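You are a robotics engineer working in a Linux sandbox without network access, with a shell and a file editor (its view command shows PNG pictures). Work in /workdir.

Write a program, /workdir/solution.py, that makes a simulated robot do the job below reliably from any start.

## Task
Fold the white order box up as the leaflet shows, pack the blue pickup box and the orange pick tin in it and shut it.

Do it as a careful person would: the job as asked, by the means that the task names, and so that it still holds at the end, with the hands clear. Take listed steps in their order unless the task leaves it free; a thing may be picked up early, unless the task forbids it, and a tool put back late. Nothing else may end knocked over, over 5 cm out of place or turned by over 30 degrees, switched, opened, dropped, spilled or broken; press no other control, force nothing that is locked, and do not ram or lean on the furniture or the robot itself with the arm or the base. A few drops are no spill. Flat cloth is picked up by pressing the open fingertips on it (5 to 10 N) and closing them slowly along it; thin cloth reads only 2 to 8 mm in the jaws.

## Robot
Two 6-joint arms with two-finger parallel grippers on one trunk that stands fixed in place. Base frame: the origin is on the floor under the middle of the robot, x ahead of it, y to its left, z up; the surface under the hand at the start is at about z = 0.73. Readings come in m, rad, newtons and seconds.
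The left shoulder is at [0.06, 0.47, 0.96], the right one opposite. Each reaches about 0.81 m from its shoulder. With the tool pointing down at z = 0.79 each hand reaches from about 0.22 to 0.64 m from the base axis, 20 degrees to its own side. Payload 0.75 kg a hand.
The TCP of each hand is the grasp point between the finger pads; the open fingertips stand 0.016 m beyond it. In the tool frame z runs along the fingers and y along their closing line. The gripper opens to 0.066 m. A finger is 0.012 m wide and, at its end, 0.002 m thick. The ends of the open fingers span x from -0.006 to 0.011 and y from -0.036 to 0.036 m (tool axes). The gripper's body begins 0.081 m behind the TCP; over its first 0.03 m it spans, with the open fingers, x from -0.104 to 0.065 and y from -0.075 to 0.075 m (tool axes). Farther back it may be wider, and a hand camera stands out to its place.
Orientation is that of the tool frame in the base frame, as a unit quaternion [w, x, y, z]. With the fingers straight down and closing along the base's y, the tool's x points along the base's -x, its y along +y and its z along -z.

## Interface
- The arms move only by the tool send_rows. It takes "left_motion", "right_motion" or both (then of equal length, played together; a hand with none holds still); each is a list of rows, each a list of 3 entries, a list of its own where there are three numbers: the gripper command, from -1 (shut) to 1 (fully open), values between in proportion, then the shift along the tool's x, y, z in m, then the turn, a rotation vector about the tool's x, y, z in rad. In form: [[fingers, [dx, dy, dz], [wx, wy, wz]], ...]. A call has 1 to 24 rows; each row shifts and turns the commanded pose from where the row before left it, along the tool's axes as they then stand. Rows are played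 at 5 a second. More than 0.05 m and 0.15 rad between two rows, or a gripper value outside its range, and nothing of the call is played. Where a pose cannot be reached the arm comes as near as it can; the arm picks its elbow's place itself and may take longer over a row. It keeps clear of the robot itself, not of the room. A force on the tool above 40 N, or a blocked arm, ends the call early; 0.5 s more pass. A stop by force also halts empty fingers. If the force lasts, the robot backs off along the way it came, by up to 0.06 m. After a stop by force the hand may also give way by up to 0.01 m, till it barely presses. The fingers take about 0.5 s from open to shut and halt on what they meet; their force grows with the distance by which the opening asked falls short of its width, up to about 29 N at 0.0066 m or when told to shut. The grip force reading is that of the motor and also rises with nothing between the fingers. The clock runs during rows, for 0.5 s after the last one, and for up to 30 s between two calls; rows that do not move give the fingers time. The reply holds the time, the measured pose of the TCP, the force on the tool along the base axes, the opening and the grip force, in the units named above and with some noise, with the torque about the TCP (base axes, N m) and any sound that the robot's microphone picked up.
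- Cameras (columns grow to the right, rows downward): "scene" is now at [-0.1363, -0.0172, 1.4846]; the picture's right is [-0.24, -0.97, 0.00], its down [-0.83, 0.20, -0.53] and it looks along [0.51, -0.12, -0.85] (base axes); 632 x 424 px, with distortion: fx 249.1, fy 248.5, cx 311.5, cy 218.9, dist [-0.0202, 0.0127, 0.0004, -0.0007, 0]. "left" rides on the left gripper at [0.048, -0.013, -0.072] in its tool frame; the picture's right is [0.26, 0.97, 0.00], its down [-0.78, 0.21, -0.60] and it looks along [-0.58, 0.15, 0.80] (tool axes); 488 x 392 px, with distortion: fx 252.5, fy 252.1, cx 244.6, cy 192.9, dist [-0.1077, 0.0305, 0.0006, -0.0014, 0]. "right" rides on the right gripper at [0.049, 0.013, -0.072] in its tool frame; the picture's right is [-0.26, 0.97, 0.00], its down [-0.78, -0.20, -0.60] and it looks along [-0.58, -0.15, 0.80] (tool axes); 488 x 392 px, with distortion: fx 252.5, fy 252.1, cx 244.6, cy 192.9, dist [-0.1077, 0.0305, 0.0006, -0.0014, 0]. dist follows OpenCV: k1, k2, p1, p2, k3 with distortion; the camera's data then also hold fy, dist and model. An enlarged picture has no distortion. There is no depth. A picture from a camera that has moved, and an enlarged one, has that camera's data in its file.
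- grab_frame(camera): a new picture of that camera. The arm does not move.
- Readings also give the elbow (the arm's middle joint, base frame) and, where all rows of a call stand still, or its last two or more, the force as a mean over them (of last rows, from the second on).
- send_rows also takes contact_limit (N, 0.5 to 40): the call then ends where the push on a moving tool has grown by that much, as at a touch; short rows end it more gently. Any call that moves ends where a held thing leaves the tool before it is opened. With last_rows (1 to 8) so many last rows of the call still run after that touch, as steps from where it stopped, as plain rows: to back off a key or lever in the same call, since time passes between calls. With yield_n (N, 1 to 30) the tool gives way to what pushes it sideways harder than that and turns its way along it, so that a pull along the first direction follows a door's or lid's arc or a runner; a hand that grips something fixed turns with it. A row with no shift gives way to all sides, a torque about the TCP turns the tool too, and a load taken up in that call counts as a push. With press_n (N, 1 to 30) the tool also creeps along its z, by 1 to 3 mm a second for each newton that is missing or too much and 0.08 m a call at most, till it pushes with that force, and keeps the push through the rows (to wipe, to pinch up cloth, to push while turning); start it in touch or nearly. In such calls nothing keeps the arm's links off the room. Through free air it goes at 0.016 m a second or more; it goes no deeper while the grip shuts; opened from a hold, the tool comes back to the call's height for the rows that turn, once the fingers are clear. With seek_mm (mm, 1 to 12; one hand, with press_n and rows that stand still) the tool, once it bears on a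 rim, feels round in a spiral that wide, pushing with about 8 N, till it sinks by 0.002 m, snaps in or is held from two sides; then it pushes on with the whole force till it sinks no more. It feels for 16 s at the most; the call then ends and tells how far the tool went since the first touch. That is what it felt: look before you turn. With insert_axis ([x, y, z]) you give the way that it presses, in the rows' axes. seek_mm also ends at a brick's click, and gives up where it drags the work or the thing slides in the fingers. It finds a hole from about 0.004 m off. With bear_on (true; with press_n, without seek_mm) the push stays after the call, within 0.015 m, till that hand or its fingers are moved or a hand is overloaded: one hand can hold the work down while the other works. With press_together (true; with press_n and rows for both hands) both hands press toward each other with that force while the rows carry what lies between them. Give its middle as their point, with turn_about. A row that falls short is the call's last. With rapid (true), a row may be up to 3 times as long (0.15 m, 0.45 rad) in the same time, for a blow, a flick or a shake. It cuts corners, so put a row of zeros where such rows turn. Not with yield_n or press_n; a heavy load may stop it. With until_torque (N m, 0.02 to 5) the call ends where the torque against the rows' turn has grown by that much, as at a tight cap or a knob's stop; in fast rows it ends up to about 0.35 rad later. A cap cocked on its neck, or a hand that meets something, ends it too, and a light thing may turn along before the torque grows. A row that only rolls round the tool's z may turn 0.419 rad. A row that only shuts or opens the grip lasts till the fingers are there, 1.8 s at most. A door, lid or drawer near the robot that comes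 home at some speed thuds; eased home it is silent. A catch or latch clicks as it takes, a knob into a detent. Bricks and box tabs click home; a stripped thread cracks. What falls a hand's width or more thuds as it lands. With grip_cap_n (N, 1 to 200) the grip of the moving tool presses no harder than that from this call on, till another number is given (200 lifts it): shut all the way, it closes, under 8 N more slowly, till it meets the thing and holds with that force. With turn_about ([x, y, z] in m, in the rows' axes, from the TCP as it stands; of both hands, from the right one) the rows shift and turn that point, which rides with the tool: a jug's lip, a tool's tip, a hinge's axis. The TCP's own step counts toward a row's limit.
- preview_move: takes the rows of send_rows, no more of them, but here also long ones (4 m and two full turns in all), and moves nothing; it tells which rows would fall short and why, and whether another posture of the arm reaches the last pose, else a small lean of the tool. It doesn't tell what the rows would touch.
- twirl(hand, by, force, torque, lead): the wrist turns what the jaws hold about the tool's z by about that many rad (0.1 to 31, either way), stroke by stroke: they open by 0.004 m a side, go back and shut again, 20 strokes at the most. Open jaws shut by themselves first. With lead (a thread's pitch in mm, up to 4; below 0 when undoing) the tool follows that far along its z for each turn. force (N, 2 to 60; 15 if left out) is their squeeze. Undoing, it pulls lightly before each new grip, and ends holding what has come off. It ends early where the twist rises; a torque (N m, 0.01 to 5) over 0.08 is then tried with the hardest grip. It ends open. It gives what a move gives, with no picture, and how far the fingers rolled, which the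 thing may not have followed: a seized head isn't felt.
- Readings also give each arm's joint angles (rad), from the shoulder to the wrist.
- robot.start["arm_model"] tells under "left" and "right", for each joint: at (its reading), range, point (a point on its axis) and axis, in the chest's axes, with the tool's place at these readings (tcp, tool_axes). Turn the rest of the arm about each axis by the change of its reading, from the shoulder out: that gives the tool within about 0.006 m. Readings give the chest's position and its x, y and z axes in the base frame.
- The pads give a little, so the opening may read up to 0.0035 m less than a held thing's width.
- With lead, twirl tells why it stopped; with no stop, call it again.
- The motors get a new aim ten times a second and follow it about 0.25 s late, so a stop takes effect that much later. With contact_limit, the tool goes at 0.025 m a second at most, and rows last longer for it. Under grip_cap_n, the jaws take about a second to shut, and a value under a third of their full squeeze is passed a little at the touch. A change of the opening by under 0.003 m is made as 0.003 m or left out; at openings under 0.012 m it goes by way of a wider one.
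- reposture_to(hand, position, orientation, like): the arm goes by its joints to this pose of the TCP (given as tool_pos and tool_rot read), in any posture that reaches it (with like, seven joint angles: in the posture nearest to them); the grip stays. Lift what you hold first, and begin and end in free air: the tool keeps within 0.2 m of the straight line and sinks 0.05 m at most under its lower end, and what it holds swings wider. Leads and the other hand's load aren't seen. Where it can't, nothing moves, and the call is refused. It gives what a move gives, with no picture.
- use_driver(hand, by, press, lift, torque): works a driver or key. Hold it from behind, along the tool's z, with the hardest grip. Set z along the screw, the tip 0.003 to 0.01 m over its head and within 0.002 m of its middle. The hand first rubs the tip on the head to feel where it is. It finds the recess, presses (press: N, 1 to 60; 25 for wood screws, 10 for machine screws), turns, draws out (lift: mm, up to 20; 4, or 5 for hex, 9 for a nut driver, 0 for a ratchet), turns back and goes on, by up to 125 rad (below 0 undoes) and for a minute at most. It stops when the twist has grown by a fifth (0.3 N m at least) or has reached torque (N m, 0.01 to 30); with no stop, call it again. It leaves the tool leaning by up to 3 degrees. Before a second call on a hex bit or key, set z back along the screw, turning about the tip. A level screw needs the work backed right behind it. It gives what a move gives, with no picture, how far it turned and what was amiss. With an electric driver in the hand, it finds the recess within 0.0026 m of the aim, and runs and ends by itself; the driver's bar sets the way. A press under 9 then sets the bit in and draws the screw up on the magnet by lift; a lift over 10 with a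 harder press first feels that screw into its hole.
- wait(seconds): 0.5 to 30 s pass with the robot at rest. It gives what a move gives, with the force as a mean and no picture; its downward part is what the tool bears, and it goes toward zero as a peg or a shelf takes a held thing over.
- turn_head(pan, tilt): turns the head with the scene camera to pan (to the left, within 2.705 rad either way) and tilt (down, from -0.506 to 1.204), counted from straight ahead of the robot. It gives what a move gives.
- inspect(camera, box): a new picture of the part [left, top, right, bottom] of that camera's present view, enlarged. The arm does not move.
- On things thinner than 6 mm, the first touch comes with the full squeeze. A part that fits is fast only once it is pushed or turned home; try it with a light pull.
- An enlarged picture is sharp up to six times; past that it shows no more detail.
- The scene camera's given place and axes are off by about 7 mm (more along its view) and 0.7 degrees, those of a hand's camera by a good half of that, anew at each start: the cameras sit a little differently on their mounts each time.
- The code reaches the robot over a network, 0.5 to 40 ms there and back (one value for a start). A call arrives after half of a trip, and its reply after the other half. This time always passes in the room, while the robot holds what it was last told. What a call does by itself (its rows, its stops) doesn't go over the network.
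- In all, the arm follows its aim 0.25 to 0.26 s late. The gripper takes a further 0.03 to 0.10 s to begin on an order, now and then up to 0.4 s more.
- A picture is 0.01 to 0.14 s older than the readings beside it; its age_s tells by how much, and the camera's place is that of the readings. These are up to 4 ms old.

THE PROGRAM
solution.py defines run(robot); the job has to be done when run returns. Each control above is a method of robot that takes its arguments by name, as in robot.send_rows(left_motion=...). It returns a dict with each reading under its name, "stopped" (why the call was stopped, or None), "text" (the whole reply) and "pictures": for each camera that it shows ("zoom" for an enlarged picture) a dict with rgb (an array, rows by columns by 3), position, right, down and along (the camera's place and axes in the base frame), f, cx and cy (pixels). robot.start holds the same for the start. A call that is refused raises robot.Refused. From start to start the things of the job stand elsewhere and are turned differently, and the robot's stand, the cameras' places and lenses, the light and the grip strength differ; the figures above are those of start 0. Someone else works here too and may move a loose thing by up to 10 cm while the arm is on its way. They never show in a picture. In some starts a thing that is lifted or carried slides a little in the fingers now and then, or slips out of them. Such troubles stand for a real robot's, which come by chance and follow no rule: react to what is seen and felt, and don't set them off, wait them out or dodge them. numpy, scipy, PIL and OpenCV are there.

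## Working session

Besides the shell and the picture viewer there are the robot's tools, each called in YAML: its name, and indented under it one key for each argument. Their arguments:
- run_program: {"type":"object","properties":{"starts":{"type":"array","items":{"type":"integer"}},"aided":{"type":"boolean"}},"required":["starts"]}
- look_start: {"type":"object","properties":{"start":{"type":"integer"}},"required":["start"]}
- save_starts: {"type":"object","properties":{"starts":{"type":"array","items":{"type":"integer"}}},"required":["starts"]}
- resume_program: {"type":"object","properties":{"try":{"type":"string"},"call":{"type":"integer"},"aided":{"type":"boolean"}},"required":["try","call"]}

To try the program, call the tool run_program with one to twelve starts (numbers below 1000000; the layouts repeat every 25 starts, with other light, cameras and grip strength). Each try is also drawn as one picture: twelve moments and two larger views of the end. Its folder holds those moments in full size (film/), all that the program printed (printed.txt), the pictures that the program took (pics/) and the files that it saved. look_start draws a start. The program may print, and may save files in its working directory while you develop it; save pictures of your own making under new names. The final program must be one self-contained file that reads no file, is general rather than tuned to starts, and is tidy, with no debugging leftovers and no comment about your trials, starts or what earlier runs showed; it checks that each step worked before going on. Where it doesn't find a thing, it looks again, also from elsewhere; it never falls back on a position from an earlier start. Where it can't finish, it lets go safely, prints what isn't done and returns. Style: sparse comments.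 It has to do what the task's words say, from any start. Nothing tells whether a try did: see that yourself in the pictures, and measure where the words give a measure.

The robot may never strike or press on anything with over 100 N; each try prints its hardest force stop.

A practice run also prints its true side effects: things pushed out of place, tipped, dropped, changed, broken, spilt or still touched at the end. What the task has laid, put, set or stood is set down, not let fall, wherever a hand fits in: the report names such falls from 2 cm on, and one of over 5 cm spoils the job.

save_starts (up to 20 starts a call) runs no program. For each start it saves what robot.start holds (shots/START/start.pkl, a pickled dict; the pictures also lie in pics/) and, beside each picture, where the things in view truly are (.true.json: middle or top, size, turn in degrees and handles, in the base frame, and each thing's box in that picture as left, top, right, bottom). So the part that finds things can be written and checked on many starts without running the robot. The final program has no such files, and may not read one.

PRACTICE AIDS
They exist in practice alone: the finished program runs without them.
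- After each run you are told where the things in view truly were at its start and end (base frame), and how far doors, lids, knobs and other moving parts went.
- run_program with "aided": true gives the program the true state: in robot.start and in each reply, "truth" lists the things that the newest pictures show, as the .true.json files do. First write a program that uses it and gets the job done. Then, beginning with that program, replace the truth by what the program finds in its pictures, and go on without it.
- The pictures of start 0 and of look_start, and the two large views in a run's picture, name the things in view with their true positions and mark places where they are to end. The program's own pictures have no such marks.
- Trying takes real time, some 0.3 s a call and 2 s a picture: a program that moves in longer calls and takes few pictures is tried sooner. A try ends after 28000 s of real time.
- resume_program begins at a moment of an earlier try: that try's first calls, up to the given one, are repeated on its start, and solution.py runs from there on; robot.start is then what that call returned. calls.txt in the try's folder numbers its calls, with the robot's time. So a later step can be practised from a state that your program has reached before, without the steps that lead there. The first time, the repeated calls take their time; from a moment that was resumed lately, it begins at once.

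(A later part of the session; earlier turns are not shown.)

```bash
cd /workdir && cat src/c_see.py src/d_eyes.py
```

```text
class View:
    """A picture without distortion, its camera, and the pixels where the robot hides the view."""

    def __init__(self, picture):
        self.K = np.array([[picture['f'], 0, picture['cx']], [0, picture.get('fy', picture['f']), picture['cy']], [0, 0, 1]])
        self.p = np.array(picture['position'], float)
        self.R = Rot.from_matrix(np.column_stack([picture[k] for k in ('right', 'down', 'along')])).as_matrix()
        rgb = np.ascontiguousarray(picture['rgb'])
        self.rgb = rgb if picture.get('dist') is None else cv2.undistort(rgb, self.K, np.array(picture['dist']))
        self.log = np.log(cv2.GaussianBlur(self.rgb.astype(np.float32), (0, 0), 0.7) + 8)
        self.size = self.rgb.shape[:2]
        self.hidden = np.zeros(self.size, np.uint8)

    def seen_from(self, p, R):
        view = copy.copy(self)
        view.p, view.R = p, R
        return view

    def nudged(self, by):
        return self.seen_from(self.p + by[:3], rotv(by[3:]) @ self.R)

    def project(self, P):
        d = (P - self.p) @ self.R
        return d[..., :2] / np.maximum(d[..., 2:], 0.01) * self.K[[0, 1], [0, 1]] + self.K[:2, 2], d[..., 2]

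    def cover(self, mask, points):
        xy = np.clip(self.project(points)[0], -4000, 4000)
        return cv2.fillConvexPoly(mask, cv2.convexHull(np.int32(xy * 8)), 1, shift=3)


def sample(image, xy, how=cv2.INTER_LINEAR, outside=0):
    xy = xy.astype(np.float32)
    return cv2.remap(image, xy[..., 0], xy[..., 1], how, borderValue=outside)


def draw(view, box):
    """Which panel each pixel shows and how near, the side of each panel that the camera sees, and the panels' axes."""
    R, t = folded = fold(box.angles)
    axes = box.B @ R
    facing = np.sign(np.einsum('ij,ij->i', view.p - box.c - t @ box.B.T * MM, axes[:, :, 2]))
    label, near = np.full(view.size, -1, np.int16), np.zeros(view.size, np.float32)
    for i, name in enumerate(NAMES):
        P = box.place(np.full(len(PANELS[name][3]), i), [(u, v, HALF * facing[i]) for u, v in PANELS[name][3]], folded)
        depth, ahead = (P - view.p) @ view.R[:, 2] - 0.02, []
        for a, b, da, db in zip(P, np.roll(P, -1, 0), depth, np.roll(depth, -1)):
            ahead += [a] * int(da > 0) + [a + (b - a) * da / (da - db) for _ in range(int(da * db < 0))]
        if len(ahead) < 3:
            continue
        xy = view.project(np.array(ahead))[0]
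        (left, top), (right, bottom) = np.clip([xy.min(0) - 1, xy.max(0) + 2], 0, view.size[::-1]).astype(int)
        if right > left and bottom > top:
            part = np.s_[top:bottom, left:right]
            inside = cv2.fillPoly(np.zeros(label[part].shape, np.uint8), [np.int32((xy - [left, top]) * 8)], 1, shift=3)
            plane = axes[i, :, 2] @ view.R @ np.linalg.inv(view.K) / (axes[i, :, 2] @ (P[0] - view.p) + 1e-9)
            nearness = np.minimum(plane[0] * np.arange(left, right) + (plane[1] * np.arange(top, bottom) + plane[2])[:, None], 1 / max(depth.min(), 0.001))
            front = (inside > 0) & (nearness > near[part])
            label[part][front], near[part][front] = i, nearness[front]
    return label, near, facing, axes


class Edges:
    """The box's edges that a view should show: free ones against the table, steps in shade, and the dark bands of cut edges."""

    def __init__(self, view, box):
        self.label, near, facing, axes = draw(view, box)
        folded, normals = fold(box.angles), axes[:, :, 2] * facing[:, None]
        sight = view.p - box.place(OWNER, POINTS, folded)
        band = np.einsum('ni,nij,nj->n', sight, axes[OWNER], np.cross(ALONG, Z)) / np.linalg.norm(sight, axis=1)
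        band = CUT & (band > 0.6) & (view.p[2] - sight[:, 2] > TABLE + 0.012)
        points = POINTS + HALF * (facing[OWNER] * ~band)[:, None] * Z
        xy, depth = view.project(box.place(OWNER, points, folded))
        along = view.project(box.place(OWNER, points + ALONG, folded))[0] - xy
        length = np.linalg.norm(along, axis=1) + 1e-9
        out = along[:, ::-1] * [1, -1] * -(facing[OWNER] / length)[:, None]
        pixel = depth / view.K[0, 0] / MM
        gap = np.maximum(2.5, 2.0 / pixel)

        def at(image, way, outside=0):
            return sample(image, (xy + out * (gap * way)[:, None])[:, None], cv2.INTER_NEAREST, outside)[:, 0]
        inner, outer, farther = (at(self.label, way, -2) for way in (-1, 1, 2.2))
        behind = 1 / np.maximum(at(near, 1), 1e-3) - depth
        bent = np.einsum('ij,ij->i', normals[OWNER], normals[outer]) < 0.8
        free = (outer == -1) & (farther == -1) & ~band
        keep = np.where(band, at(near, 0) * (depth - 0.008) < 1,
                        (inner == OWNER) & (free | (outer >= 0) & (behind > -0.004) & (bent | (behind > 0.012))))
        keep &= (depth > 0.03) & (length * pixel > 0.3) & (at(self.label, -2, -2) > -2) & (at(view.hidden, 0) == 0)
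        self.view, self.owner, self.points, self.xy, self.out = view, OWNER[keep], points[keep], xy[keep], out[keep]
        self.free, self.band, self.pixel = free[keep], band[keep], pixel[keep]

    def contrast(self, steps):
        """How strong an edge there is so many pixels outside each point."""
        if not len(self.xy):
            return np.zeros((0, len(steps)))
        line, along = self.xy[:, None] + self.out[:, None] * steps[:, None], self.out[:, ::-1] * [1, -1]

        def tone(way):
            return sum(sample(self.view.log, line + (self.out * np.reshape(way, (-1, 1)) + along * b)[:, None]) for b in (-1.5, 0, 1.5)) / 3
        rise = tone(1) - tone(-1)
        strength = np.where(self.free[:, None], rise[..., 1] - 2 * rise[..., 0], np.abs(rise[..., 0]))
        if self.band.any():
            a, b, c = (tone(way * (1.2 + 1.8 / self.pixel))[..., 2] for way in (-1, 0, 1))
            strength = np.where(self.band[:, None], 0.4 * (np.minimum(a, c) + (a + c) / 2) - 0.8 * b, strength)
        return strength

    def search(self, reach):
        """Move each point to the likeliest edge within reach (pixels)."""
        steps = np.arange(-reach - 1, reach + 1.01, 0.5)
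        strength = self.contrast(steps)
        a, b, c = strength[:, :-2], strength[:, 1:-1], strength[:, 2:]
        merit = np.where((b >= a) & (b > c), np.tanh(b / 0.35) * np.exp(-0.5 * (steps[1:-1] / reach) ** 2), 0)
        k, rows = merit.argmax(1), np.arange(len(merit))
        a, b, c = a[rows, k], b[rows, k], c[rows, k]
        self.off = steps[k + 1] + np.clip(0.25 * (a - c) / np.minimum(a - 2 * b + c, -1e-6), -0.5, 0.5)
        self.found = self.xy + self.out * self.off[:, None]
        self.weight = np.clip((b - 0.05) / 0.2, 0, 1) * (merit[rows, k] > 0) * np.where(self.free | self.band, 1, 0.5)
        return self

    def miss(self, box, view, folded):
        return ((view.project(box.place(self.owner, self.points, folded))[0] - self.found) * self.out).sum(1)

    def share(self):
        return float(((self.weight > 0.2) & (np.abs(self.off) < 1.5)).sum() / max(len(self.off), 30))

    def support(self):
        """For each point, from -1 to 1, whether the picture has an edge there."""
        strength = self.contrast(np.arange(-2, 2.1)).max(1, initial=0)
        return np.where(self.free | self.band, np.tanh((strength - 0.14) / 0.1), 0.5 * np.tanh((strength - 0.07) / 0.07))


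def fit(model, sigma, reaches):
    """Least squares on the edges. model(x) gives a box and its views; x is expected within sigma of zero."""
    def miss(x):
        box, views = model(x * sigma)
        folded = fold(box.angles)
        return np.concatenate([e.miss(box, view, folded) for e, view in zip(edges, views)])
    x, one = np.zeros(len(sigma)), np.eye(len(sigma))
    for reach in reaches:
        box, views = model(x * sigma)
        edges = [Edges(view, box).search(reach) for view in views]
        r, step = miss(x), 0 * x
        J = np.column_stack([(miss(x + d * 1e-3) - r) / 1e-3 for d in one])
        for _ in range(6):
            w = np.concatenate([e.weight for e in edges]) / (1 + ((r + J @ step) / (0.3 * reach)) ** 2) / reach ** 2
            step = -np.linalg.solve(J.T @ (J * w[:, None]) + one, J.T @ (w * r) + x)
        x = x + step
    return x * sigma, edges


def find_fingers(view):
    """How far a hand camera truly sits from its given place; the view is in the tool's frame and shows the open fingers."""
    down, lines = np.linspace(2, 26, 13)[:, None], []
    for s in (1, -1):
        for start, way, steps, off in (((0, 33, 0), X, np.linspace(-3.5, 3.5, 6)[:, None], Z), ((-4.82, 33, 0), (-0.351, 0.094, -1), down, -X),
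                                       ((4.82, 35.84, 0), (0.213, 0.395, -1), down, (1, 0.5, 0.6))):
            lines += [np.array([start + t * way, way, off]) * [1, s, 1] * MM for t in steps]
    P, along, off = np.transpose(lines, (1, 0, 2))
    xy = view.project(P)[0]
    out = (view.project(P + along)[0] - xy)[:, ::-1] * [1, -1]
    out *= np.sign(((view.project(P + off)[0] - xy) * out).sum(1, keepdims=True)) / np.linalg.norm(out, axis=1, keepdims=True)
    grey, best = cv2.GaussianBlur(view.rgb.astype(np.float32).mean(2), (0, 0), 0.7), np.zeros(3)
    for step, count, apart, image in ((1, 12, 2.5, np.log(grey + 8)), (0.25, 8, 1, grey / 300)):
        grid = best + np.array(list(itertools.product(np.arange(-count, count + 1), repeat=3))) * step * MM
        xy = view.project(P - grid[:, None])[0]
        best = grid[np.tanh(sample(image, xy + apart * out) - sample(image, xy - apart * out)).sum(1).argmax()]
    return best


CELL = 0.004
PLAN = np.stack(np.meshgrid(np.arange(-0.1, 1.2, CELL), np.arange(-0.75, 0.95, CELL), TABLE, indexing='ij'), -1)[:, :, 0]
CUBE = np.array(list(itertools.product((-1, 1), repeat=3)))
# Hand poses over the blank for calibration: place (mm), lean along u and v, roll (degrees).
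SURVEY = {'left': [(-100, 270, 130, -10, -30, -20), (60, 130, 70, 0, 30, -170), (-80, 100, 130, 40, -40, 100),
                   (-160, 160, 110, 40, 15, -60), (-10, -190, 90, 10, -35, 40), (-60, -120, 50, -15, -25, 10)],
          'right': [(-60, -140, 70, 40, -35, 160), (-40, -190, 60, -5, 15, 80), (-70, -190, 80, 20, 40, 80),
                    (-110, -90, 50, -25, 40, 10), (-150, 60, 140, 20, 35, -50), (-160, -90, 90, 30, -10, 70)]}


def corners(box):
    return [box.place(np.full(len(panel[3]), i), np.pad(panel[3], ((0, 0), (0, 1)))) for i, panel in enumerate(PANELS.values())]


def warmth(view):
    """For each pixel: 1 where it is warmer and lighter than the table, -1 where it is like it, 0 where hidden."""
    tone = view.log[..., 0] - 0.88 * view.log[..., 1]
    xy = view.project(PLAN[95:190:2, 110:340:2])[0]
    table = sample(tone, xy)[sample(view.hidden, xy, cv2.INTER_NEAREST, 1) == 0]
    return np.tanh((tone - np.percentile(table, 15) - 0.1) / 0.04) * (view.hidden == 0)


def locate(view, box, turns, reach):
    """Where the box's shadow on the table, as the camera casts it, best matches what isn't table."""
    seen = sample(warmth(view), view.project(PLAN)[0]).astype(np.float32)
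    best, home = (-np.inf,), np.round((box.c - PLAN[0, 0])[:2] / CELL).astype(int)
    count = int(reach / CELL)
    seen = cv2.getRectSubPix(seen, (2 * (count + 130) + 1,) * 2, (int(home[1]), int(home[0])))
    for turn in turns:
        shadow = np.zeros((261, 261), np.uint8)
        for P in corners(Box(box.c, box.yaw + turn * DEG, box.angles)):
            P = view.p + (P - view.p) * (view.p[2] - TABLE) / (view.p[2] - P[:, 2:])
            cv2.fillPoly(shadow, [np.int32(((P - PLAN[tuple(home)])[:, 1::-1] / CELL + 130) * 8)], 1, shift=3)
        pattern = 2.0 * shadow - cv2.dilate(shadow, np.ones((11, 11))) - 0.75 * cv2.erode(shadow, np.ones((11, 11)))
        _, score, _, at = cv2.minMaxLoc(cv2.matchTemplate(seen, np.float32(pattern / np.abs(pattern).sum()), cv2.TM_CCORR))
        best = max(best, (score, turn, at))
    score, turn, at = best
    return Box(box.c[:2] + (np.array(at[::-1]) - count) * CELL, box.yaw + turn * DEG, box.angles), score


def moved(box, by, names=()):
    return Box(box.c[:2] + by[:2], box.yaw + by[2], {**box.angles, **{name: box.angles[name] + a for name, a in zip(names, by[3:])}})


def track(views, box, changes, fixed=(), far=False):
    """Fit the box to the scene's view and those of the hands; the creases in changes should have moved to those angles, but may not have."""
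    bare, old, box = [np.minimum(warmth(view), 0) for view in views], box.angles, box.but(changes)
    expected = box.angles

    def merit(box, views):
        edges = [Edges(view, box) for view in views]
        return sum(e.support().sum() + table[e.label >= 0].sum() * np.median(np.r_[e.pixel, 1]) ** 2 / 40 for e, table in zip(edges, bare))

    def refine(box, reaches):
        loose = [name for name in NAMES[1:] if name not in fixed and (name in changes or box.angles[name] > 2)]

        def model(x):
            return moved(box, x, loose), views[:1] + [view.nudged(by) for view, by in zip(views[1:], x[3 + len(loose):].reshape(-1, 6))]
        sigma = [0.01, 0.01, 0.05] + [5 if name in changes else 2 for name in loose] + ([0.002] * 3 + [0.005] * 3) * len(views[1:])
        return model(fit(model, np.array(sigma), reaches)[0])
    found = locate(views[0], box, np.arange(-48, 49, 3) if far else np.arange(-12, 13, 2), 0.2 if far else 0.045)[0]
    box, seen = max((refine(start, (10, 7, 4)) for start in (found, box)), key=lambda fitted: merit(*fitted))
    box = max([box] + [box.but({name: old[name] + (angle - old[name]) * t for name, angle in changes.items()}) for t in np.linspace(1, 0, 9)],
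              key=lambda box: merit(box, seen))
    for _ in range(3):
        edges, before = [Edges(view, box) for view in seen], box
        owner, support = np.concatenate([e.owner for e in edges]), np.concatenate([e.support() for e in edges])
        for name in NAMES[1:]:
            if name not in fixed and (name in changes or support[owner == NAMES.index(name)].sum() < -3):
                angles = np.r_[box.angles[name], 0:max(112, expected[name] + 8):3 if name in ('back wall', 'lid') else 6]
                box = max((box.but({name: a}) for a in angles), key=lambda b: merit(b, seen) - min(abs(b.angles[name] - expected[name]), 40) / 8)
        if 'lid' in changes:
            back, lid = box.angles['back wall'], box.angles['lid']
            box = max((box.bent(back + d, lid - d * k) for d in range(-36, 37, 4) for k in (1.05, 1.25) if 0 <= back + d < 95), key=lambda b: merit(b, seen))
        box, seen = refine(box, (7, 5, 3, 2))
        if all(abs(box.angles[name] - before.angles[name]) < 5 for name in NAMES):
            break
    return box, [Edges(view, box).search(2) for view in seen]


class Camera:
    """A hand's camera: its given and its true place in the tool's frame."""

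    def __init__(self, arm, picture):
        view, self.arm = View(picture), arm
        self.given = self.true = view.seen_from(arm.R.T @ (view.p - arm.tip), arm.R.T @ view.R)

    def shoot(self, robot):
        """A view, and the joints' readings for it."""
        view = View(robot.grab_frame(camera=self.arm.name)['pictures'][self.arm.name])
        R = view.R @ self.given.R.T
        return view, self.arm.ik(view.p - R @ self.given.p, R)[0]

    def learn(self, views):
        """Find the fingers, which stay put in these views."""
        still = copy.copy(self.given)
        still.rgb = np.max([view.rgb for view in views], 0)
        grey = still.rgb.mean(2)
        still.hidden = cv2.dilate(np.uint8(grey < 0.5 * np.percentile(grey, 70)), np.ones((15, 15)))
        self.true = still.seen_from(still.p + find_fingers(still), still.R)

    def turned(self, by):
        return self.true.seen_from(rotv(by) @ self.true.p, rotv(by) @ self.true.R)

    def placed(self, view, q, by=np.zeros(9)):
        p, R = self.arm.chain(q + self.arm.offset + by[:6])[:2]
        true = self.turned(by[6:])
        view = view.seen_from(p + R @ true.p, R @ true.R)
        view.hidden = true.hidden
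        return view


class Eyes(Motion):
    def __init__(self, robot):
        super().__init__(robot)
        self.scene, self.fix = View(robot.start['pictures']['scene']), np.zeros(6)
        self.cameras = {arm: Camera(arm, robot.start['pictures'][arm.name]) for arm in self.arms}
        self.fixed, self.calibrated = (), False

    def mask(self, view):
        view.cover(view.hidden, np.array([(x, y, 0.835) for x in (-0.3, 0.197) for y in (-0.7, 0.7)]))
        for arm in self.arms:
            joints = arm.chain(arm.q)[3]
            fingers = [np.array([(x, s * (arm.opening / 2 + y), z) for xs, ys, z in (((-0.009, 0.009), (-0.004, 0.007), 0.004), ((-0.028, 0.028), (-0.002, 0.034), -0.06), ((-0.028, 0.028), (-0.002, 0.034), -0.1))
                                 for x in xs for y in ys]) for s in (1, -1)]
            parts = [np.vstack([joints[i] + CUBE * r, joints[k] + CUBE * r]) for i, k, r in ((1, 2, 0.05), (2, 4, 0.033))]
            for part in parts + [arm.tip + points @ arm.R.T for points in (*fingers, HULL[:16] * 1.08, np.vstack([HULL[:8], HULL[16:]]) * 1.08)]:
                view.cover(view.hidden, part)
        return view

    def zoom(self, points, margin=0.06):
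        """An enlarged view of the scene round these points."""
        xy = self.scene.project((points[:, None] + CUBE * margin * [1, 1, 0]).reshape(-1, 3))[0]
        size = np.array(self.scene.size[::-1])
        half = np.array([3, 2]) * int(np.clip(np.ceil((np.ptp(xy, axis=0) / [6, 4]).max()), 18, size[0] // 6))
        middle = np.clip((xy.min(0) + xy.max(0)) // 2, half, size - half).astype(int)
        reply = self.robot.inspect(camera='scene', box=np.r_[middle - half, middle + half].tolist())
        return self.mask(View(reply['pictures']['zoom']).nudged(self.fix))

    def look(self, changes=None):
        """Bring the model of the box up to date; parked hands look too."""
        hands = [camera.placed(*camera.shoot(self.robot)) for arm, camera in self.cameras.items() if self.calibrated and arm.parked()]
        for far in (False, True):
            self.views = [self.zoom(np.vstack(corners(self.box) + corners(self.box.but(changes or {}))), 0.18 if far else 0.05)] + hands
            box, edges = track(self.views, self.box, changes or {}, self.fixed if self.calibrated else NAMES, far)
            self.shares = [round(e.share(), 1) for e in edges]  #D
            if edges[0].share() > 0.5:
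                self.box = box
                return box
        raise Failed('the order box was lost from sight')

    def find_blank(self):
        view = self.zoom(np.array([[0.15, -0.3, TABLE], [0.7, 0.6, TABLE]]))
        box = locate(view, Box((0.42, 0.1), 0), range(-180, 180, 4), 0.3)[0]
        x, (edges,) = fit(lambda x: (moved(box, x), [view]), np.array([0.02, 0.02, 0.1]), (10, 6, 4, 3))
        if edges.share() < 0.4:
            raise Failed('the flat order box was not found')
        return moved(box, x)

    def calibrate(self, box):
        """Find the joints' offsets and the cameras' true places from pictures of the flat blank."""
        shots, scenes = [], [self.zoom(np.vstack(corners(box)))]
        for arm, camera in self.cameras.items():
            for u, v, z, a, b, roll in SURVEY[arm.name]:
                self.travel(arm, Pose(box.at(u, v, z), box.B @ frame([np.tan(a * DEG), np.tan(b * DEG), -1], [-sin(roll), cos(roll), 0])))
                shots.append((arm, *camera.shoot(self.robot)))
            self.park(arm)
            shots.append((arm, *camera.shoot(self.robot)))
            camera.learn([view for owner, view, _ in shots if owner is arm])
        scenes.append(self.zoom(np.vstack(corners(box))))
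        own = {self.left: np.s_[9:18], self.right: np.s_[18:]}

        def model(x):
            return moved(box, x), [self.cameras[arm].placed(view, q, x[own[arm]]) for arm, view, q in shots] + [scene.nudged(x[3:9]) for scene in scenes]
        sigma = np.array([0.02, 0.02, 0.04] + [0.007, 0.007, 0.007, 0.012, 0.012, 0.012] + [0.02, 0.01, 0.01, 0.04, 0.03, 0.04, 0.003, 0.003, 0.003] * 2)
        x, edges = fit(model, sigma, (40, 28, 20, 14, 10, 7, 5, 4, 3))
        self.keep('cal', (shots, scenes, box, [c.true for c in self.cameras.values()]))  #D
        self.say('cal', round(min(e.share() for e in edges), 1))  #D
        if np.median([e.share() for e in edges]) < 0.4 or min(e.share() for e in edges[-2:]) < 0.5:
            raise Failed('the cameras could not be calibrated on the blank')
        self.fix, self.calibrated = x[3:9], True
        for arm, camera in self.cameras.items():
            arm.correct(x[own[arm]][:6])
            camera.true = camera.turned(x[own[arm]][6:])
        return moved(box, x)
```

```bash
cd /workdir && cat src/e_tray.py; cat window.py v/w1.py res.py rep.py mock.py
```

```text
SIDE = {-1: 'left', 1: 'right'}
END = {-1: 'front', 1: 'back'}


def moment(angle, rest):
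    """What a crease of 190 mm takes to hold at this angle (N mm)."""
    return 230 * np.clip((angle - rest) / (rest * 2 / 3 + 13.5), 0, 1)


class Crease:
    """A crease that lies on the table, and a hand set to it that leans toward its shoulder."""

    def __init__(self, box, name, arm, along, lean):
        _, (u, v), out, _ = PANELS[name]
        self.name, self.lean, self.width = name, lean, 50.3
        self.n = box.B @ np.array([*out, 0.0])
        self.a = np.cross(Z, self.n)
        self.flip = np.sign(self.a @ (arm.shoulder - box.at(u, v)))
        self.a *= self.flip
        self.o = box.at(u, v) + self.a * along * MM

    def tip(self, out, z, w, push=(0, 0), tilt=12, lean=None):
        """The outer fingertip so far outside the crease and above the table; a tilt raises the inner one."""
        lean = self.lean if lean is None else lean
        across = cos(tilt) * self.n - sin(tilt) * Z
        back = cos(lean) * (cos(tilt) * Z + sin(tilt) * self.n) + sin(lean) * self.a
        p = self.o + (self.n * out + Z * (z + 5 * sin(lean))) * MM - across * w / 2
        return Pose(p, frame(-back, self.flip * across), w, push[0] * self.n + push[1] * Z, self.flip * Y * w / 2)

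    def bend(self, angle, depth, w, rest, squeeze=0.0):
        """The finger holds the flap at this angle, its tip so far past the flap's edge."""
        along, normal = np.array([cos(angle), sin(angle)]), np.array([-sin(angle), cos(angle)])
        slope = min(17, 90 - angle)
        tip = self.width * along - HALF * normal + [0, HALF] - depth * np.array([sin(slope), cos(slope)])
        push = moment(angle, rest) / (self.width - depth * (slope < 17)) * normal - squeeze * along
        return self.tip(tip[0], max(tip[1], 0), w, push)

    def anchor(self, arm):
        """Take the crease's place from where the fingertip has met the work."""
        self.o = self.o + arm.tip + arm.R @ arm.aim.at - arm.aim.p - arm.aim.R @ arm.aim.at

    def felt(self, arm):  #D
        d = (arm.tip + arm.R @ (self.flip * Y) * arm.opening / 2 - self.o) / MM  #D
        return np.round([d @ self.n, d[2] - 5 * sin(self.lean)]).astype(int).tolist()  #D


class Tray(Eyes):
    """Steps 2 to 5 of the leaflet."""

    def shift(self, goal, spots):
        """Slide the box to the goal under two fingers."""
        ways = {}
        for arm, choice in zip(self.arms, spots):
            tracks = [[arm.finger(b.at(u, v, 3)) for b in self.box.stages(goal, 4)] for u, v in choice]
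            ways[arm] = max(tracks, key=lambda way: min(arm.room(way), 0.3))
        self.move({arm: arm.route(way[0].up(0.015), TABLE + 0.1) for arm, way in ways.items()}, free=True)
        self.move({arm: [way[0], way[0].but(F=-10 * Z)] + [p.but(F=3 * unit(way[-1].p - way[-2].p) - 10 * Z) for p in way[1:] + way[-1:] * 2]
                   + [way[-1].but(F=-6 * Z), way[-1], way[-1].up(0.015)] for arm, way in ways.items()}, step=0.012)
        self.move({arm: [way[-1].up(0.08)] for arm, way in ways.items()})
        self.box = Box(goal.c, goal.yaw, self.box.angles)

    def hold(self, arm, p, press=17, lean=22, out=None):
        """The pose in which shut fingers press on a point."""
        pose = arm.finger(p, lean, out).but(F=-press * Z)
        return max((pose.but(R=pose.R @ rotv(Z * roll * DEG)) for roll in (0, 30, -30, 60, -60)), key=lambda pose: min(arm.room([pose]), 0.9))

    def against(self, arm, way, other, hold):
        """Move one hand while the other holds the work against its push."""
        self.move({arm: way, other: [hold.but(F=hold.F - 0.6 * p.F * [1, 1, 0]) for p in way]})

    def engage(self, arm, c, w, other, hold, push):
        """Pin the blank with one hand; slide a fingertip of the other along the table to the flap's edge."""
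        rest = self.box.angles[c.name]
        edge, away = c.width * (cos(rest) - 0.3 * sin(rest)), c.width + 10
        self.move({arm: arm.route(c.tip(away, 30, w), TABLE + 0.09), other: other.route(hold.up(0.03), TABLE + 0.09)}, free=True)
        self.move({arm: [c.tip(away, 12, w)], other: [hold.up(0.012)]}, free=True, step=0.008)
        self.move({arm: [c.tip(away, 0, w), c.tip(away, 0, w, (0, -5))], other: [hold.up(0), hold]}, step=0.005)
        self.against(arm, [c.tip(edge + 5, 0, w, (-3, -4)), c.tip(edge, 0, w, (-6, -4)), c.tip(edge, 0, w, (-push, -4))], other, hold)
        self.say('engaged', round(edge), c.felt(arm))  #D
        c.anchor(arm)
        return edge

    def hands(self, s):
        """The hand that folds this side, and the one that holds."""
        return (self.left, self.right) if s > 0 else (self.right, self.left)

    def pry(self, s):
        """Break in the crease of one side: that side is pinned, and the blank is lifted by its other edge."""
        arm, other = self.hands(-s)
        c, hold, w = Crease(self.box, SIDE[-s] + ' side', arm, 0, 22), self.hold(other, self.box.at(120 * s, 0, 3)), 0.05
        push = 10 if self.box.angles[c.name] < 4 else 6
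        span = 183 + self.engage(arm, c, w, other, hold, push)
        need = 270 / span

        def lift(t):
            return c.tip(span * cos(t) - 183, span * sin(t), w, (-push * cos(t) - need * sin(t), need * cos(t) - push * sin(t)))
        self.against(arm, [lift(t) for t in (1.5, 4, 7, 11, 16, 21, 26, 31, 36, 37)], other, hold)
        self.say('pried', SIDE[s] + ' side')  #D
        self.against(arm, [lift(t) for t in (30, 22, 14, 8, 4)] + [c.tip(c.width, 15, w), c.tip(c.width + 15, 15, w)], other, hold)
        self.move({arm: [arm.aim.up(0.06)], other: [hold.up(0), hold.up(0.08)]})

    def sweep(self, s, top=142):
        """Fold a side in, far enough over for it to spring back upright."""
        arm, other = self.hands(s)
        c, w, rest = Crease(self.box, SIDE[s] + ' side', arm, 20, 30), 0.036, self.box.angles[SIDE[s] + ' side']
        hold = self.hold(other, self.box.at(-40 * s, 60 * other.side, 3), 17, 28, -other.side * self.box.B @ Y)
        if rest < 16:
            self.engage(arm, c, w, other, hold, 7)
        else:
            outside = c.tip(c.width * cos(rest) + 12, max(c.width * sin(rest) - 15, 3), w)
            self.move({arm: arm.route(outside.up(0.04), TABLE + 0.09), other: other.route(hold.up(0.012), TABLE + 0.09)}, free=True)
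            self.move({arm: [outside], other: [hold.up(0), hold]}, step=0.012)
        squeeze = 8 * (rest < 45)
        for pair in np.reshape(np.r_[rest + 6, rest + 14, np.linspace(rest + 24, top, 11), top], (-1, 2)):
            self.against(arm, [c.bend(t, min(15, c.width * sin(rest) + 0.3 * (t - rest)), w, rest, squeeze * cos(min(1.2 * t, 90))) for t in pair], other, hold)
            arm.lean_in()
        self.say('swept', c.name)  #D
        arm.bias = np.zeros(6)
        self.against(arm, [c.bend(t, 15, w, 75) for t in np.linspace(top - 10, 68, 5)] + [c.tip(26, 70, w)], other, hold)
        self.move({arm: [arm.aim.up(0.02)], other: [hold.up(0), hold.up(0.09)]})

    def round_ear(self, s, e, lean, top=162):
        """One finger takes an ear round by its free end, then the jaws pinch it toward its side."""
        def pose(angle, push=1.3):
            late = np.clip(angle / 90, 0, 1)
            r = (56 - 0.33 * lean) * (1 - late) + 38 * late
            w = min(60, 2 * r * sin(angle) - 8) if angle > 90 else np.clip(1.2 * angle, 0, 60)
            p = self.box.at(s * (99.5 - r * sin(angle) + w / 2), -1.8 + e * (93.2 + r * cos(angle)), 27)
            R = frame([0, -e * sin(lean), -cos(lean)], X * e)
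            return Pose(p, self.box.B @ R, w * MM, self.box.B @ [-s * cos(angle), -e * sin(angle), 0] * push * (angle < 140))
        return ([pose(-36, 0)] + [pose(t) for t in (-10, 5, 20, 35, 50, 50, 65, 80, 95, 110, 125, 140, 152, top, top, top, top)]
                + [pose(t, 0) for t in (140, 115, 90, 65)])

    def ears(self, e, sides):
        """Fold in the ears of these sides at the back (e = 1) or the front."""
        arm, other = self.hands(e)
        hold = self.hold(other, self.box.at(8, -75 if e > 0 else 62, 3), 15, 32, self.box.B @ Y * e)
        for s in sides:
            way = max((self.round_ear(s, e, lean) for lean in (30, 20, 10, 38, 45)), key=lambda way: min(arm.room(way), 0.3))
            if s == sides[0]:
                self.move({arm: arm.route(way[0].up(0.045), TABLE + 0.09), other: other.route(hold.up(0.012), TABLE + 0.09)}, free=True)
                self.move({arm: way[:1], other: [hold.up(0), hold]}, step=0.015)
            else:
                self.go(arm, *arm.route(way[0], TABLE + 0.085))
            self.go(arm, *way[:-4])
            self.say('round', f'{SIDE[s]} {END[e]} ear')  #D
            self.go(arm, *way[-4:], way[-1].up(0.06))
        self.go(other, hold.up(0), hold.up(0.09))

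    def astride(self, s, v):
        """Shut jaws at the foot of a side wall, leaning so that they hold it upright."""
        return Pose(self.box.at(s * 92.5, v, 9), self.box.B @ frame([s * sin(9), -sin(30), -cos(30)], X), 0.0)

    def wide(self, take, s, w):
        """The same, with the jaws so far open round the leaning wall."""
        return take.but(p=take.p + w * (self.box.B @ X * s * 0.4 * cos(self.box.angles[SIDE[s] + ' side']) + Z / 8), w=w)

    def pinch(self, arm, take, s):
        self.go(arm, *[self.wide(take, s, w) for w in (0.056, 0.056, 0.04, 0.02, 0, 0, 0)], grip_cap_n=14, step=0.02)
        if not 0.001 < self.grip(arm, take, 14) < 0.006:
            raise Failed(f'a side wall was not gripped (jaws at {arm.opening:.4f})')

    def unpinch(self, arm, take):
        self.go(arm, take, *[take.but(w=w).up(h) for w, h in ((0, 0), (0.012, 0.001), (0.014, 0.002), (0.02, 0.012), (0.034, 0.025))],
                take.but(w=0.04).up(0.08), step=0.02)

    def tip_tray(self):
        """Break in the front crease: the front wall is pinned and the tray is tipped by its near side, pinched upright."""
        box, arm, other = self.box, self.left, self.right
        hold = self.hold(other, box.at(0, -120, 3), 17, 34, box.B @ Y)
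        take, hinge = self.astride(-1, 28), box.at(0, -98.3, HALF)

        def tipped(angle):
            Q = rotv(box.B @ X * angle * DEG)
            return Pose(hinge + Q @ (take.p - hinge), Q @ take.R, 0.0, Q @ Z * 2.2 * (angle > 0))
        self.move({arm: arm.route(self.wide(take, -1, 0.056).up(0.06), TABLE + 0.09), other: other.route(hold.up(0.012), TABLE + 0.09)}, free=True)
        self.go(other, hold.up(0), hold)
        self.pinch(arm, take, -1)
        self.go(arm, *[tipped(t) for t in np.linspace(5, 40, 8)], tipped(40))
        self.say('tipped', 'left side', 'front wall')  #D
        self.go(arm, *[tipped(t).but(F=0 * Z) for t in (34, 27, 20, 15)])
        self.go(other, hold.up(0), hold.up(0.07), other.finger(box.at(0, -300, 150), 30))
        self.go(arm, *[tipped(t).but(F=0 * Z) for t in (10, 5, 0, 0)], take.up(-0.003).but(F=-15 * Z))
        if self.look({'left side': 90, 'front wall': 14}).angles['front wall'] < 6:
            raise Failed('the front crease was not broken in')

    def roll(self):
        """Stand the front wall up and roll its inner wall over the ears, till its tabs click into the floor."""
        box, arm, other = self.box, self.right, self.left
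        c, far = Crease(box, 'front wall', arm, 25, 20), self.astride(1, 15)
        names = 'front wall', 'wall top', 'inner wall'  #D

        def lead(out, z, tilt, w, push=(0, 0)):
            """The leading fingertip at this place; the other trails it."""
            pose = c.tip(out + w * cos(tilt), z - w * sin(tilt), w * MM, push, tilt, 22 * (1 - tilt / 45))
            return pose.but(at=-pose.at)

        def under(angle, r):
            return lead(r * cos(angle), r * sin(angle) + HALF, 45, 0, (-2.8 * sin(angle), 2.8 * cos(angle)))

        def over(angle, r, tilt, w):
            return lead(-3 - 4 * min(angle / 135, 1) - r * sin(angle) + 2 * cos(angle), 53 + r * cos(angle) + 2 * sin(angle), tilt, w,
                        (-7 * max(cos(angle), 0), -7 * sin(angle)))

        def vice(w, tilt):
            return lead(0, 0, tilt, w).but(p=lead(-max(w, 10) / 2 + 2, 3, 0, 0).p)
        rest, hold = box.angles['front wall'], other.aim
        end, low = 106 * cos(rest), max(104 * sin(rest) - 11, 7)
        self.travel(arm, lead(end + 13, low + 9, 45, 0), TABLE + 0.09)
        self.against(arm, [lead(end + out, low, 45, 0) for out in (13, 2, -9)], other, hold)
        self.against(arm, [under(t, r) for t, r in ((rest + 4, 93), (rest + 12, 89), *[(t, 84) for t in np.linspace(rest + 24, 90, 5)])], other, hold)
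        self.against(arm, [over(10, 33, 45, 20), over(25, 34, 45, 42), over(40, 35, 45, 56), over(55, 35, 42, 58), over(76, 35, 33, 56)], other, hold)
        self.say('over', *names)  #D
        self.unpinch(other, hold.up(0.003))
        self.travel(other, self.wide(far, 1, 0.056).up(0.063))
        self.pinch(other, far, 1)
        self.go(other, far.up(-0.003).but(F=-8 * Z))
        self.go(arm, over(85, 35, 28, 52), over(92, 35, 24, 49), over(105, 35, 17, 46), over(120, 36, 9, 42))
        self.go(arm, over(135, 40, 0, 40), over(146, 47, -4, 36), over(152, 53, -5, 33), *[lead(-29, 3, -5, 33)] * 2, grip_cap_n=200)
        self.say('down', *names, 'left front ear', 'right front ear')  #D
        self.clicks = 0
        self.go(arm, *[vice(w, tilt) for w, tilt in ((26, -5), (20, -3), (14, -1), (7, 1), (0, 3), (0, 5), (0, 5))])
        for _ in range(4):
            if arm.opening > 0.0105:
                self.go(arm, *[vice(0, tilt) for tilt in (0, -5, -5, 0, 6, 6)])
        self.say('vice', *names)  #D
        self.unpinch(other, far)
        self.go(arm, *[vice(0, 0)] * 3, grip_cap_n=10)
        for attempt, inward in enumerate((4, 2, 6, 0, 4)):
            if self.clicks:
                break
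            top = box.at(70, (arm.tip - box.c) @ box.B @ Y / MM + inward, 52)
            press = other.finger(top, 35, box.B @ [-sin(12), -cos(12), 0]).but(F=-(18 + 3 * attempt) * box.B @ [0, 0.3, 1])
            self.travel(other, press.up(0.018), TABLE + (0.07 if attempt else 0.085))
            self.go(other, press.up(0), step=0.007)
            self.against(other, [press.up(0).toward(press, t) for t in (0.2, 0.4, 0.6, 0.8, 1, 1)], arm, vice(0, 0))
            self.say('press', self.clicks, 'wall top', np.round(box.B.T @ (other.tip - arm.tip) / MM).tolist())  #D
            if not self.clicks:
                self.release(arm, vice(0, 0), 0.014)
                self.grip(arm, vice(0, 0), 10)
            self.go(other, press.up(0), press.up(0.018))
        self.go(other, other.aim.but(p=box.at(50, 10, 105)))
        self.release(arm, vice(0, 0), 0.026)
        self.go(arm, arm.aim.up(0.07))


import sys,pickle,glob,traceback
exec(compile(''.join(open(f).read() for f in sorted(glob.glob('src/*.py'))),'<s>','exec'))
DENSE=np.array([[x,y,z] for xs,y0,zs in (((-25,0,19),75,(-97,-124)),((45,62),22,(-86,-108)),((-53,-80,-107),30,(-121,-156)),((-38,0,32),35,(-150,-183,-216,-250)),((-15,15),20,(-40,)),((0,),2,(0,))) for x in xs for y in np.linspace(-y0,y0,2+y0//20) for z in zs])/1000
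class R: start=pickle.load(open('shots/10/start.pkl','rb'))
class W(Job):
    def __init__(s,box):
        Motion.__init__(s,R); s.box=box; s.worst={}; s.far=0; s.fixed=()
        for a in s.arms: a.aim=a.home
    def bad(s,k,v):
        if v<s.worst.get(k,(9,))[0]: s.worst[k]=(v,[f.lineno for f in traceback.extract_stack(limit=7) if f.filename=='<s>' and f.name not in ('go','against','travel','both','release','pinch','unpinch')][-1:])
    def move(s,ways,step=0.035,turn=0.125,free=False,**o):
        rows={}
        for arm,way in ways.items():
            rows[arm],a=[],arm.aim
            for b in way:
                c=int(np.ceil(max(np.linalg.norm(b.p-a.p)/0.04,np.linalg.norm(logr(a.R.T@b.R))/0.2,1)-1e-6)); rows[arm]+=[a.toward(b,(i+1)/c) for i in range(c)]; a=b
        for i in range(max(map(len,rows.values()),default=0)):
            for arm,way in rows.items():
                if i>=len(way): continue
                p=arm.aim=way[i]; q,reach=arm.ik(p.p,p.R); arm.tip,arm.R,arm.opening,arm.squeeze=p.p,p.R,max(p.w,0.003),15
                J=arm.fk(q)[2]; qc=q+J.T@np.r_[p.F,np.cross(p.R@p.at,p.F)]/STIFFNESS; hull=p.p+HULL@p.R.T; c=arm.fk(qc); hc=c[0]+HULL@c[1].T; n=arm.name[0].upper()
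                s.bad(n+'r',(0.6-max(reach,arm.ik(*c[:2])[1]))/0.01); m=np.minimum(qc-LOW,HIGH-qc); s.bad(n+'j%d'%(m.argmin()+1),m.min()/0.02); s.bad(n+'s',(q[4]-0.15)/0.05)
                s.bad(n+'p',np.maximum(hc[:,0]-0.2,hc[:,2]-0.84).min()/0.01); s.far=max(s.far,hull[:,0].max())
            A,B=[a.aim.p+DENSE@a.aim.R.T for a in s.arms]
            s.bad('g',(np.sqrt(((A[:,None]-B[None])**2).sum(2).min())-0.012)/0.01)
        s.clicks+=0.3*(s.clicks>0 or o.get('step')==0.007 or step==0.007)
    def say(s,*a): pass
    def grip(s,arm,pose,cap=200): s.go(arm,pose.but(w=0)); return 0.008 if traceback.extract_stack()[-2].name=='raise_lid' else 0.003
    def release(s,arm,pose,w): s.go(arm,pose.but(w=w))
    def look(s,changes=None): s.box=s.box.but(changes or {}); return s.box
def scan(name,f,xs,ys,yaws,angles={}):
    print(name,xs)
    for yaw in yaws:
        for y in ys:
            out=[]
            for x in xs:
                w=W(Box((x,y),yaw*DEG,angles)); f(w)
                k=min(w.worst,key=lambda k:w.worst[k][0]); out.append('%4.1f%-3s:%-4s'%(w.worst[k][0],k,w.worst[k][1][0] if w.worst[k][1] else ''))
            print(' %3d %.2f'%(yaw,y),''.join(out))
exec(open('window.py').read())
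for b,l in ((36,44),(46,54)):
    S={'back wall':b,'lid':l}
    scan(f'wings {b} {l}',lambda w:(w.fold_wings(),w.park()),(.31,.33,.35,.37),(-0.01,0.015,0.04),(-97,-83),S)
    scan(f'flap {b} {l}',lambda w:(w.fold_flap(),w.carry(FOR_SHUTTING[0]),w.park()),(.31,.33,.35,.37),(-0.01,0.04),(-97,-83),S)
"""python res.py RUN_startS[:stage][,...] stage [stop] : build solution.py that resumes there; prints the call numbers"""
import sys,pickle,base64,zlib,os
st=[pickle.load(open(f'runs/{d.split(":")[0]}/state.pkl','rb'))[0][(d.split(':')+[sys.argv[2]])[1]] for d in sys.argv[1].split(',')]
open('v/extra.py','w').write(f"import base64, zlib\nRESUME = pickle.loads(zlib.decompress(base64.b64decode({base64.b64encode(zlib.compress(pickle.dumps(st)))!r})))\nSTOP = {(sys.argv[3:] or [None])[0]!r}\n")
os.system('sh mk.sh v/extra.py'); print('calls',[s['calls'] for s in st])
def rep(f,*pairs):
    s=open(f).read()
    for a,b in zip(pairs[::2],pairs[1::2]):
        assert s.count(a)==1,(f,s.count(a),a[:70])
        s=s.replace(a,b)
    open(f,'w').write(s)
def between(f,a,b,new):
    s=open(f).read(); assert s.count(a)==1,(s.count(a),a); i=s.index(a); j=s.index(b,i+1) if b else len(s)
    open(f,'w').write(s[:i]+new+s[j:])
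import sys,pickle,json,runpy,copy,numpy as np,types,traceback
lib=types.SimpleNamespace(**runpy.run_path('src/a_arm.py'))
SEEN=set()
def where(): return [f'{f.name}:{f.lineno}' for f in traceback.extract_stack() if 'solution' in f.filename and f.name not in('move','go','against','run','travel','play','f','attempt','until','work')]
DENSE=np.array([[x,y,z] for xs,y0,zs in (((-22,0,22),75,(-97,-124)),((48,65),22,(-86,-108)),((-50,-77,-104),30,(-121,-156)),((-35,0,35),35,(-150,-183,-216,-250)),((-15,15),20,(-40,)),((0,),2,(0,))) for x in xs for y in np.linspace(-y0,y0,2+y0//20) for z in zs])/1000
class Mock:
    class Refused(Exception): pass
    def __init__(s,n):
        s.start=pickle.load(open(f'shots/{n}/start.pkl','rb')); T={}
        for c in ['scene','left','right']:
            for x in json.load(open(f'shots/{n}/pics/000_{c}.true.json'))['things']: T[x['name']]=x
        s.start['truth']=list(T.values()); s.r=copy.deepcopy(s.start); s.A={h:lib.Arm(h,s.start) for h in('left','right')}; s.n=0
        for a in s.A.values(): a.c=(a.command.p,a.R)
    def send_rows(s,**kw):
        s.n+=1
        for i in range(max(len(v) for k,v in kw.items() if 'motion' in k)):
            for h,a in s.A.items():
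                if h+'_motion' not in kw: continue
                p,R=a.c; g,d,w=kw[h+'_motion'][i]
                if np.linalg.norm(d)>0.05 or np.linalg.norm(w)>0.15: print('\nTOOFAR',h,s.n,np.round(d,3),np.round(w,3))
                p=p+R@d; R=R@lib.rotv(w); s.r[h+'_opening']=max((g+1)*0.033,0.0045 if "raise_lid" not in str(where()) or h=="left" else 0.008); s.r[h+"_grasp_force"]=20
                P=lib.Pose(p+R@lib.TIP,R); q,re=a.ik(P.p,P.R)
                if (a.room([P])<-0.15 and (re>0.6 or q[1]>1.2 or q[4]<0.15 or re<0.59)) and (h,s.n) not in SEEN:
                    SEEN.add((h,s.n)); hull=P.p+lib.HULL@P.R.T
                    print('\nUNREACH',h,s.n,where(),p.round(3),'reach %.3f plate %.3f'%(re,np.maximum(hull[:,0]-0.205,hull[:,2]-0.84).min()),q.round(1))
                a.c=(p,R); s.r[h+'_tool_pos']=list(p); s.r[h+'_tool_rot']=list(np.roll(lib.Rot.from_matrix(R).as_quat(),1))
            A,B=[a.c[0]+(DENSE+[0,0,0.016])@a.c[1].T for a in s.A.values()]
            gap=np.linalg.norm(A[:,None]-B[None],axis=2).min()
            if gap<0.03 and ('g',s.n) not in SEEN: SEEN.add(('g',s.n)); print('\nUNR HANDS',s.n,where(),round(gap,3))
        return dict(s.r, text="heard: click")
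    def preview_move(s,**kw): return {"text":"ok"}
    def __getattr__(s,k):
        def f(**kw):
            r=copy.copy(s.r); r['pictures']=dict(r['pictures'],zoom=r['pictures']['scene']); return r
        return f
run=runpy.run_path('solution.py')['run']
for n in eval(sys.argv[1]) if not sys.argv[1].isdigit() else [int(sys.argv[1])]:
    print('\nUNR == start',n); SEEN.clear(); run(Mock(n))
```

```bash
cd /workdir && time python v/w1.py
```

```text
wings 36 44 (0.31, 0.33, 0.35, 0.37)
 -97 -0.01 -0.3g  :1080-0.3g  :1080-1.3Lr :1074-3.0Lr :1074
 -97 0.01 -1.0Rs :1086-0.3g  :1080-0.6Lr :1074-2.0Lr :1074
 -97 0.04 -1.4Rs :1086-0.7Rs :1086-1.6Rr :1080-2.7Rr :1080
 -83 -0.01 -0.9Ls :1086-0.3g  :1080-0.6Rr :1074-2.2Rr :1074
 -83 0.01 -0.3g  :1080-0.3g  :1080-1.5Rr :1074-3.2Rr :1074
 -83 0.04 -0.3Rr :1080-1.3Rr :1080-2.7Rr :1074-4.4Rr :1074
flap 36 44 (0.31, 0.33, 0.35, 0.37)
 -97 -0.01 -6.2Lr :997 -7.6Lr :997 -9.1Lr :997 -10.6Lr :997 
 -97 0.04 -3.3Lr :997 -4.9Lr :997 -6.4Lr :997 -8.0Lr :997 
 -83 -0.01 -1.2Lr :997 -2.7Lr :997 -4.2Lr :997 -5.7Lr :997 
 -83 0.04 -0.1g  :1106-0.1g  :1106-1.7Lr :997 -3.3Lr :997 
wings 46 54 (0.31, 0.33, 0.35, 0.37)
 -97 -0.01 -1.3Rs :1086-1.2Rs :1086-0.8Rs :1086-0.7Rs :1086
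 -97 0.01 -1.5Rs :1086-1.9Rs :1086-1.8Rs :1086-1.3Rs :1086
 -97 0.04 -1.3Rs :1086-2.1Rs :1086-2.6Rs :1086-2.2Rs :1086
 -83 -0.01 -1.5Ls :1086-1.8Ls :1086-1.6Ls :1086-1.2Ls :1086
 -83 0.01 -1.2Ls :1086-1.0Ls :1086-0.6Ls :1086-0.9Ls :1086
 -83 0.04 -0.5Ls :1086-1.0Ls :1086-1.5Ls :1086-1.6Ls :1086
flap 46 54 (0.31, 0.33, 0.35, 0.37)
 -97 -0.01 -0.9Lp :1106-0.3g  :1106-0.3g  :1106-0.3g  :1106
 -97 0.04 -0.9Lp :1106-0.3g  :1106-0.3g  :1106-0.3g  :1106
 -83 -0.01 -1.6Lp :1108-0.8Lp :1108-0.3g  :1106-0.3g  :1106
 -83 0.04 -1.6Lp :1108-0.8Lp :1108-0.3g  :1106-0.3g  :1106
real	0m11.980s
user	0m12.090s
sys	0m0.064s
```

```bash
cd /workdir && cat runs/078_start10/printed.txt | cut -c1-700 | head -40
```

```text
 tipped LS92 FW40 w3/0;
[289] 395 101 -5 LS91 FW15; over FW90 WT66 IW14 w3/57; down FW90 WT97 IW60 LFE90 RFE90 w3/33; vice FW90 WT69 IW111 w3/9; press 0 WT77 [78.0, 24.0, 2.0] w0/9;   heard: click, click
 press 2 WT80 [78.0, 25.0, -2.0] w0/9;
[351] 402 95 -5 LBE88 RBE87; gripped ? L-2 LF1 w2/8; A BW90 L23 LF1 w2/9;
[378] 406 89 -5 BW45 L83 LF-16 !BW51-5 !L78+5;
[381] 406 90 -5 BW37 L95 LF-18; r 8 w2/8;
[395] 363 22 -89 BW50 L54;
[399] 359 6 -90 BW45 L60; taken BW47 L57 LLW1 RLW-2 w2/2; rolled BW46 L57 LLW71 RLW65 w2/2;
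[436] 352 12 -92 BW40 L54 LLW70 RLW97 !L49+4 !RLW65+32; pinched BW46 L52 LLW69 RLW65 w0/0;
[451] 327 -3 -95 BW54 L47 LLW71 !BW48+7 !L54-6 !RLW65+107; folded BW49 L55 LF110 w2/0; LOST
[471] 326 -5 -94 BW48 L54 RLW98 ERR 33 -4 6.1 !BW40+7 !L50+4 !LF66-11 !RLW65+33;[0.5, 0.6]
[477] 369 50 -9 BW34 L48 !L55-7;[0.5, 0.6]
[488] 366 50 -8 BW31 L47 LLW70 RLW63 LF55; held 9.9 w66/52;
[508] 366 50 -8 ; held 9.9 w66/40;
[528] 366 50 -8 ; lowered BW74 L74 LLW38 RLW39 LF55 w66/0; tuck 19 BW73 L85 LLW26 RLW26 LF99 w66/66; tuck 17 BW73 L86 LLW25 RLW25 LF118 w66/66; tuck 10 BW73 L91 ? RLW13 LF121 w66/66; tuck 10 BW73 L90 ? RLW15 LF119 w66/66; tuck 7 BW61 L95 LLW29 RLW29 LF120 w66/66;
[565] 351 -3 -9 BW60 L51 LF86 ERR 1 8 -0.2 !L64-14 !LF71+16 !LBE88+13;[0.5, 0.2, 0.4]
```

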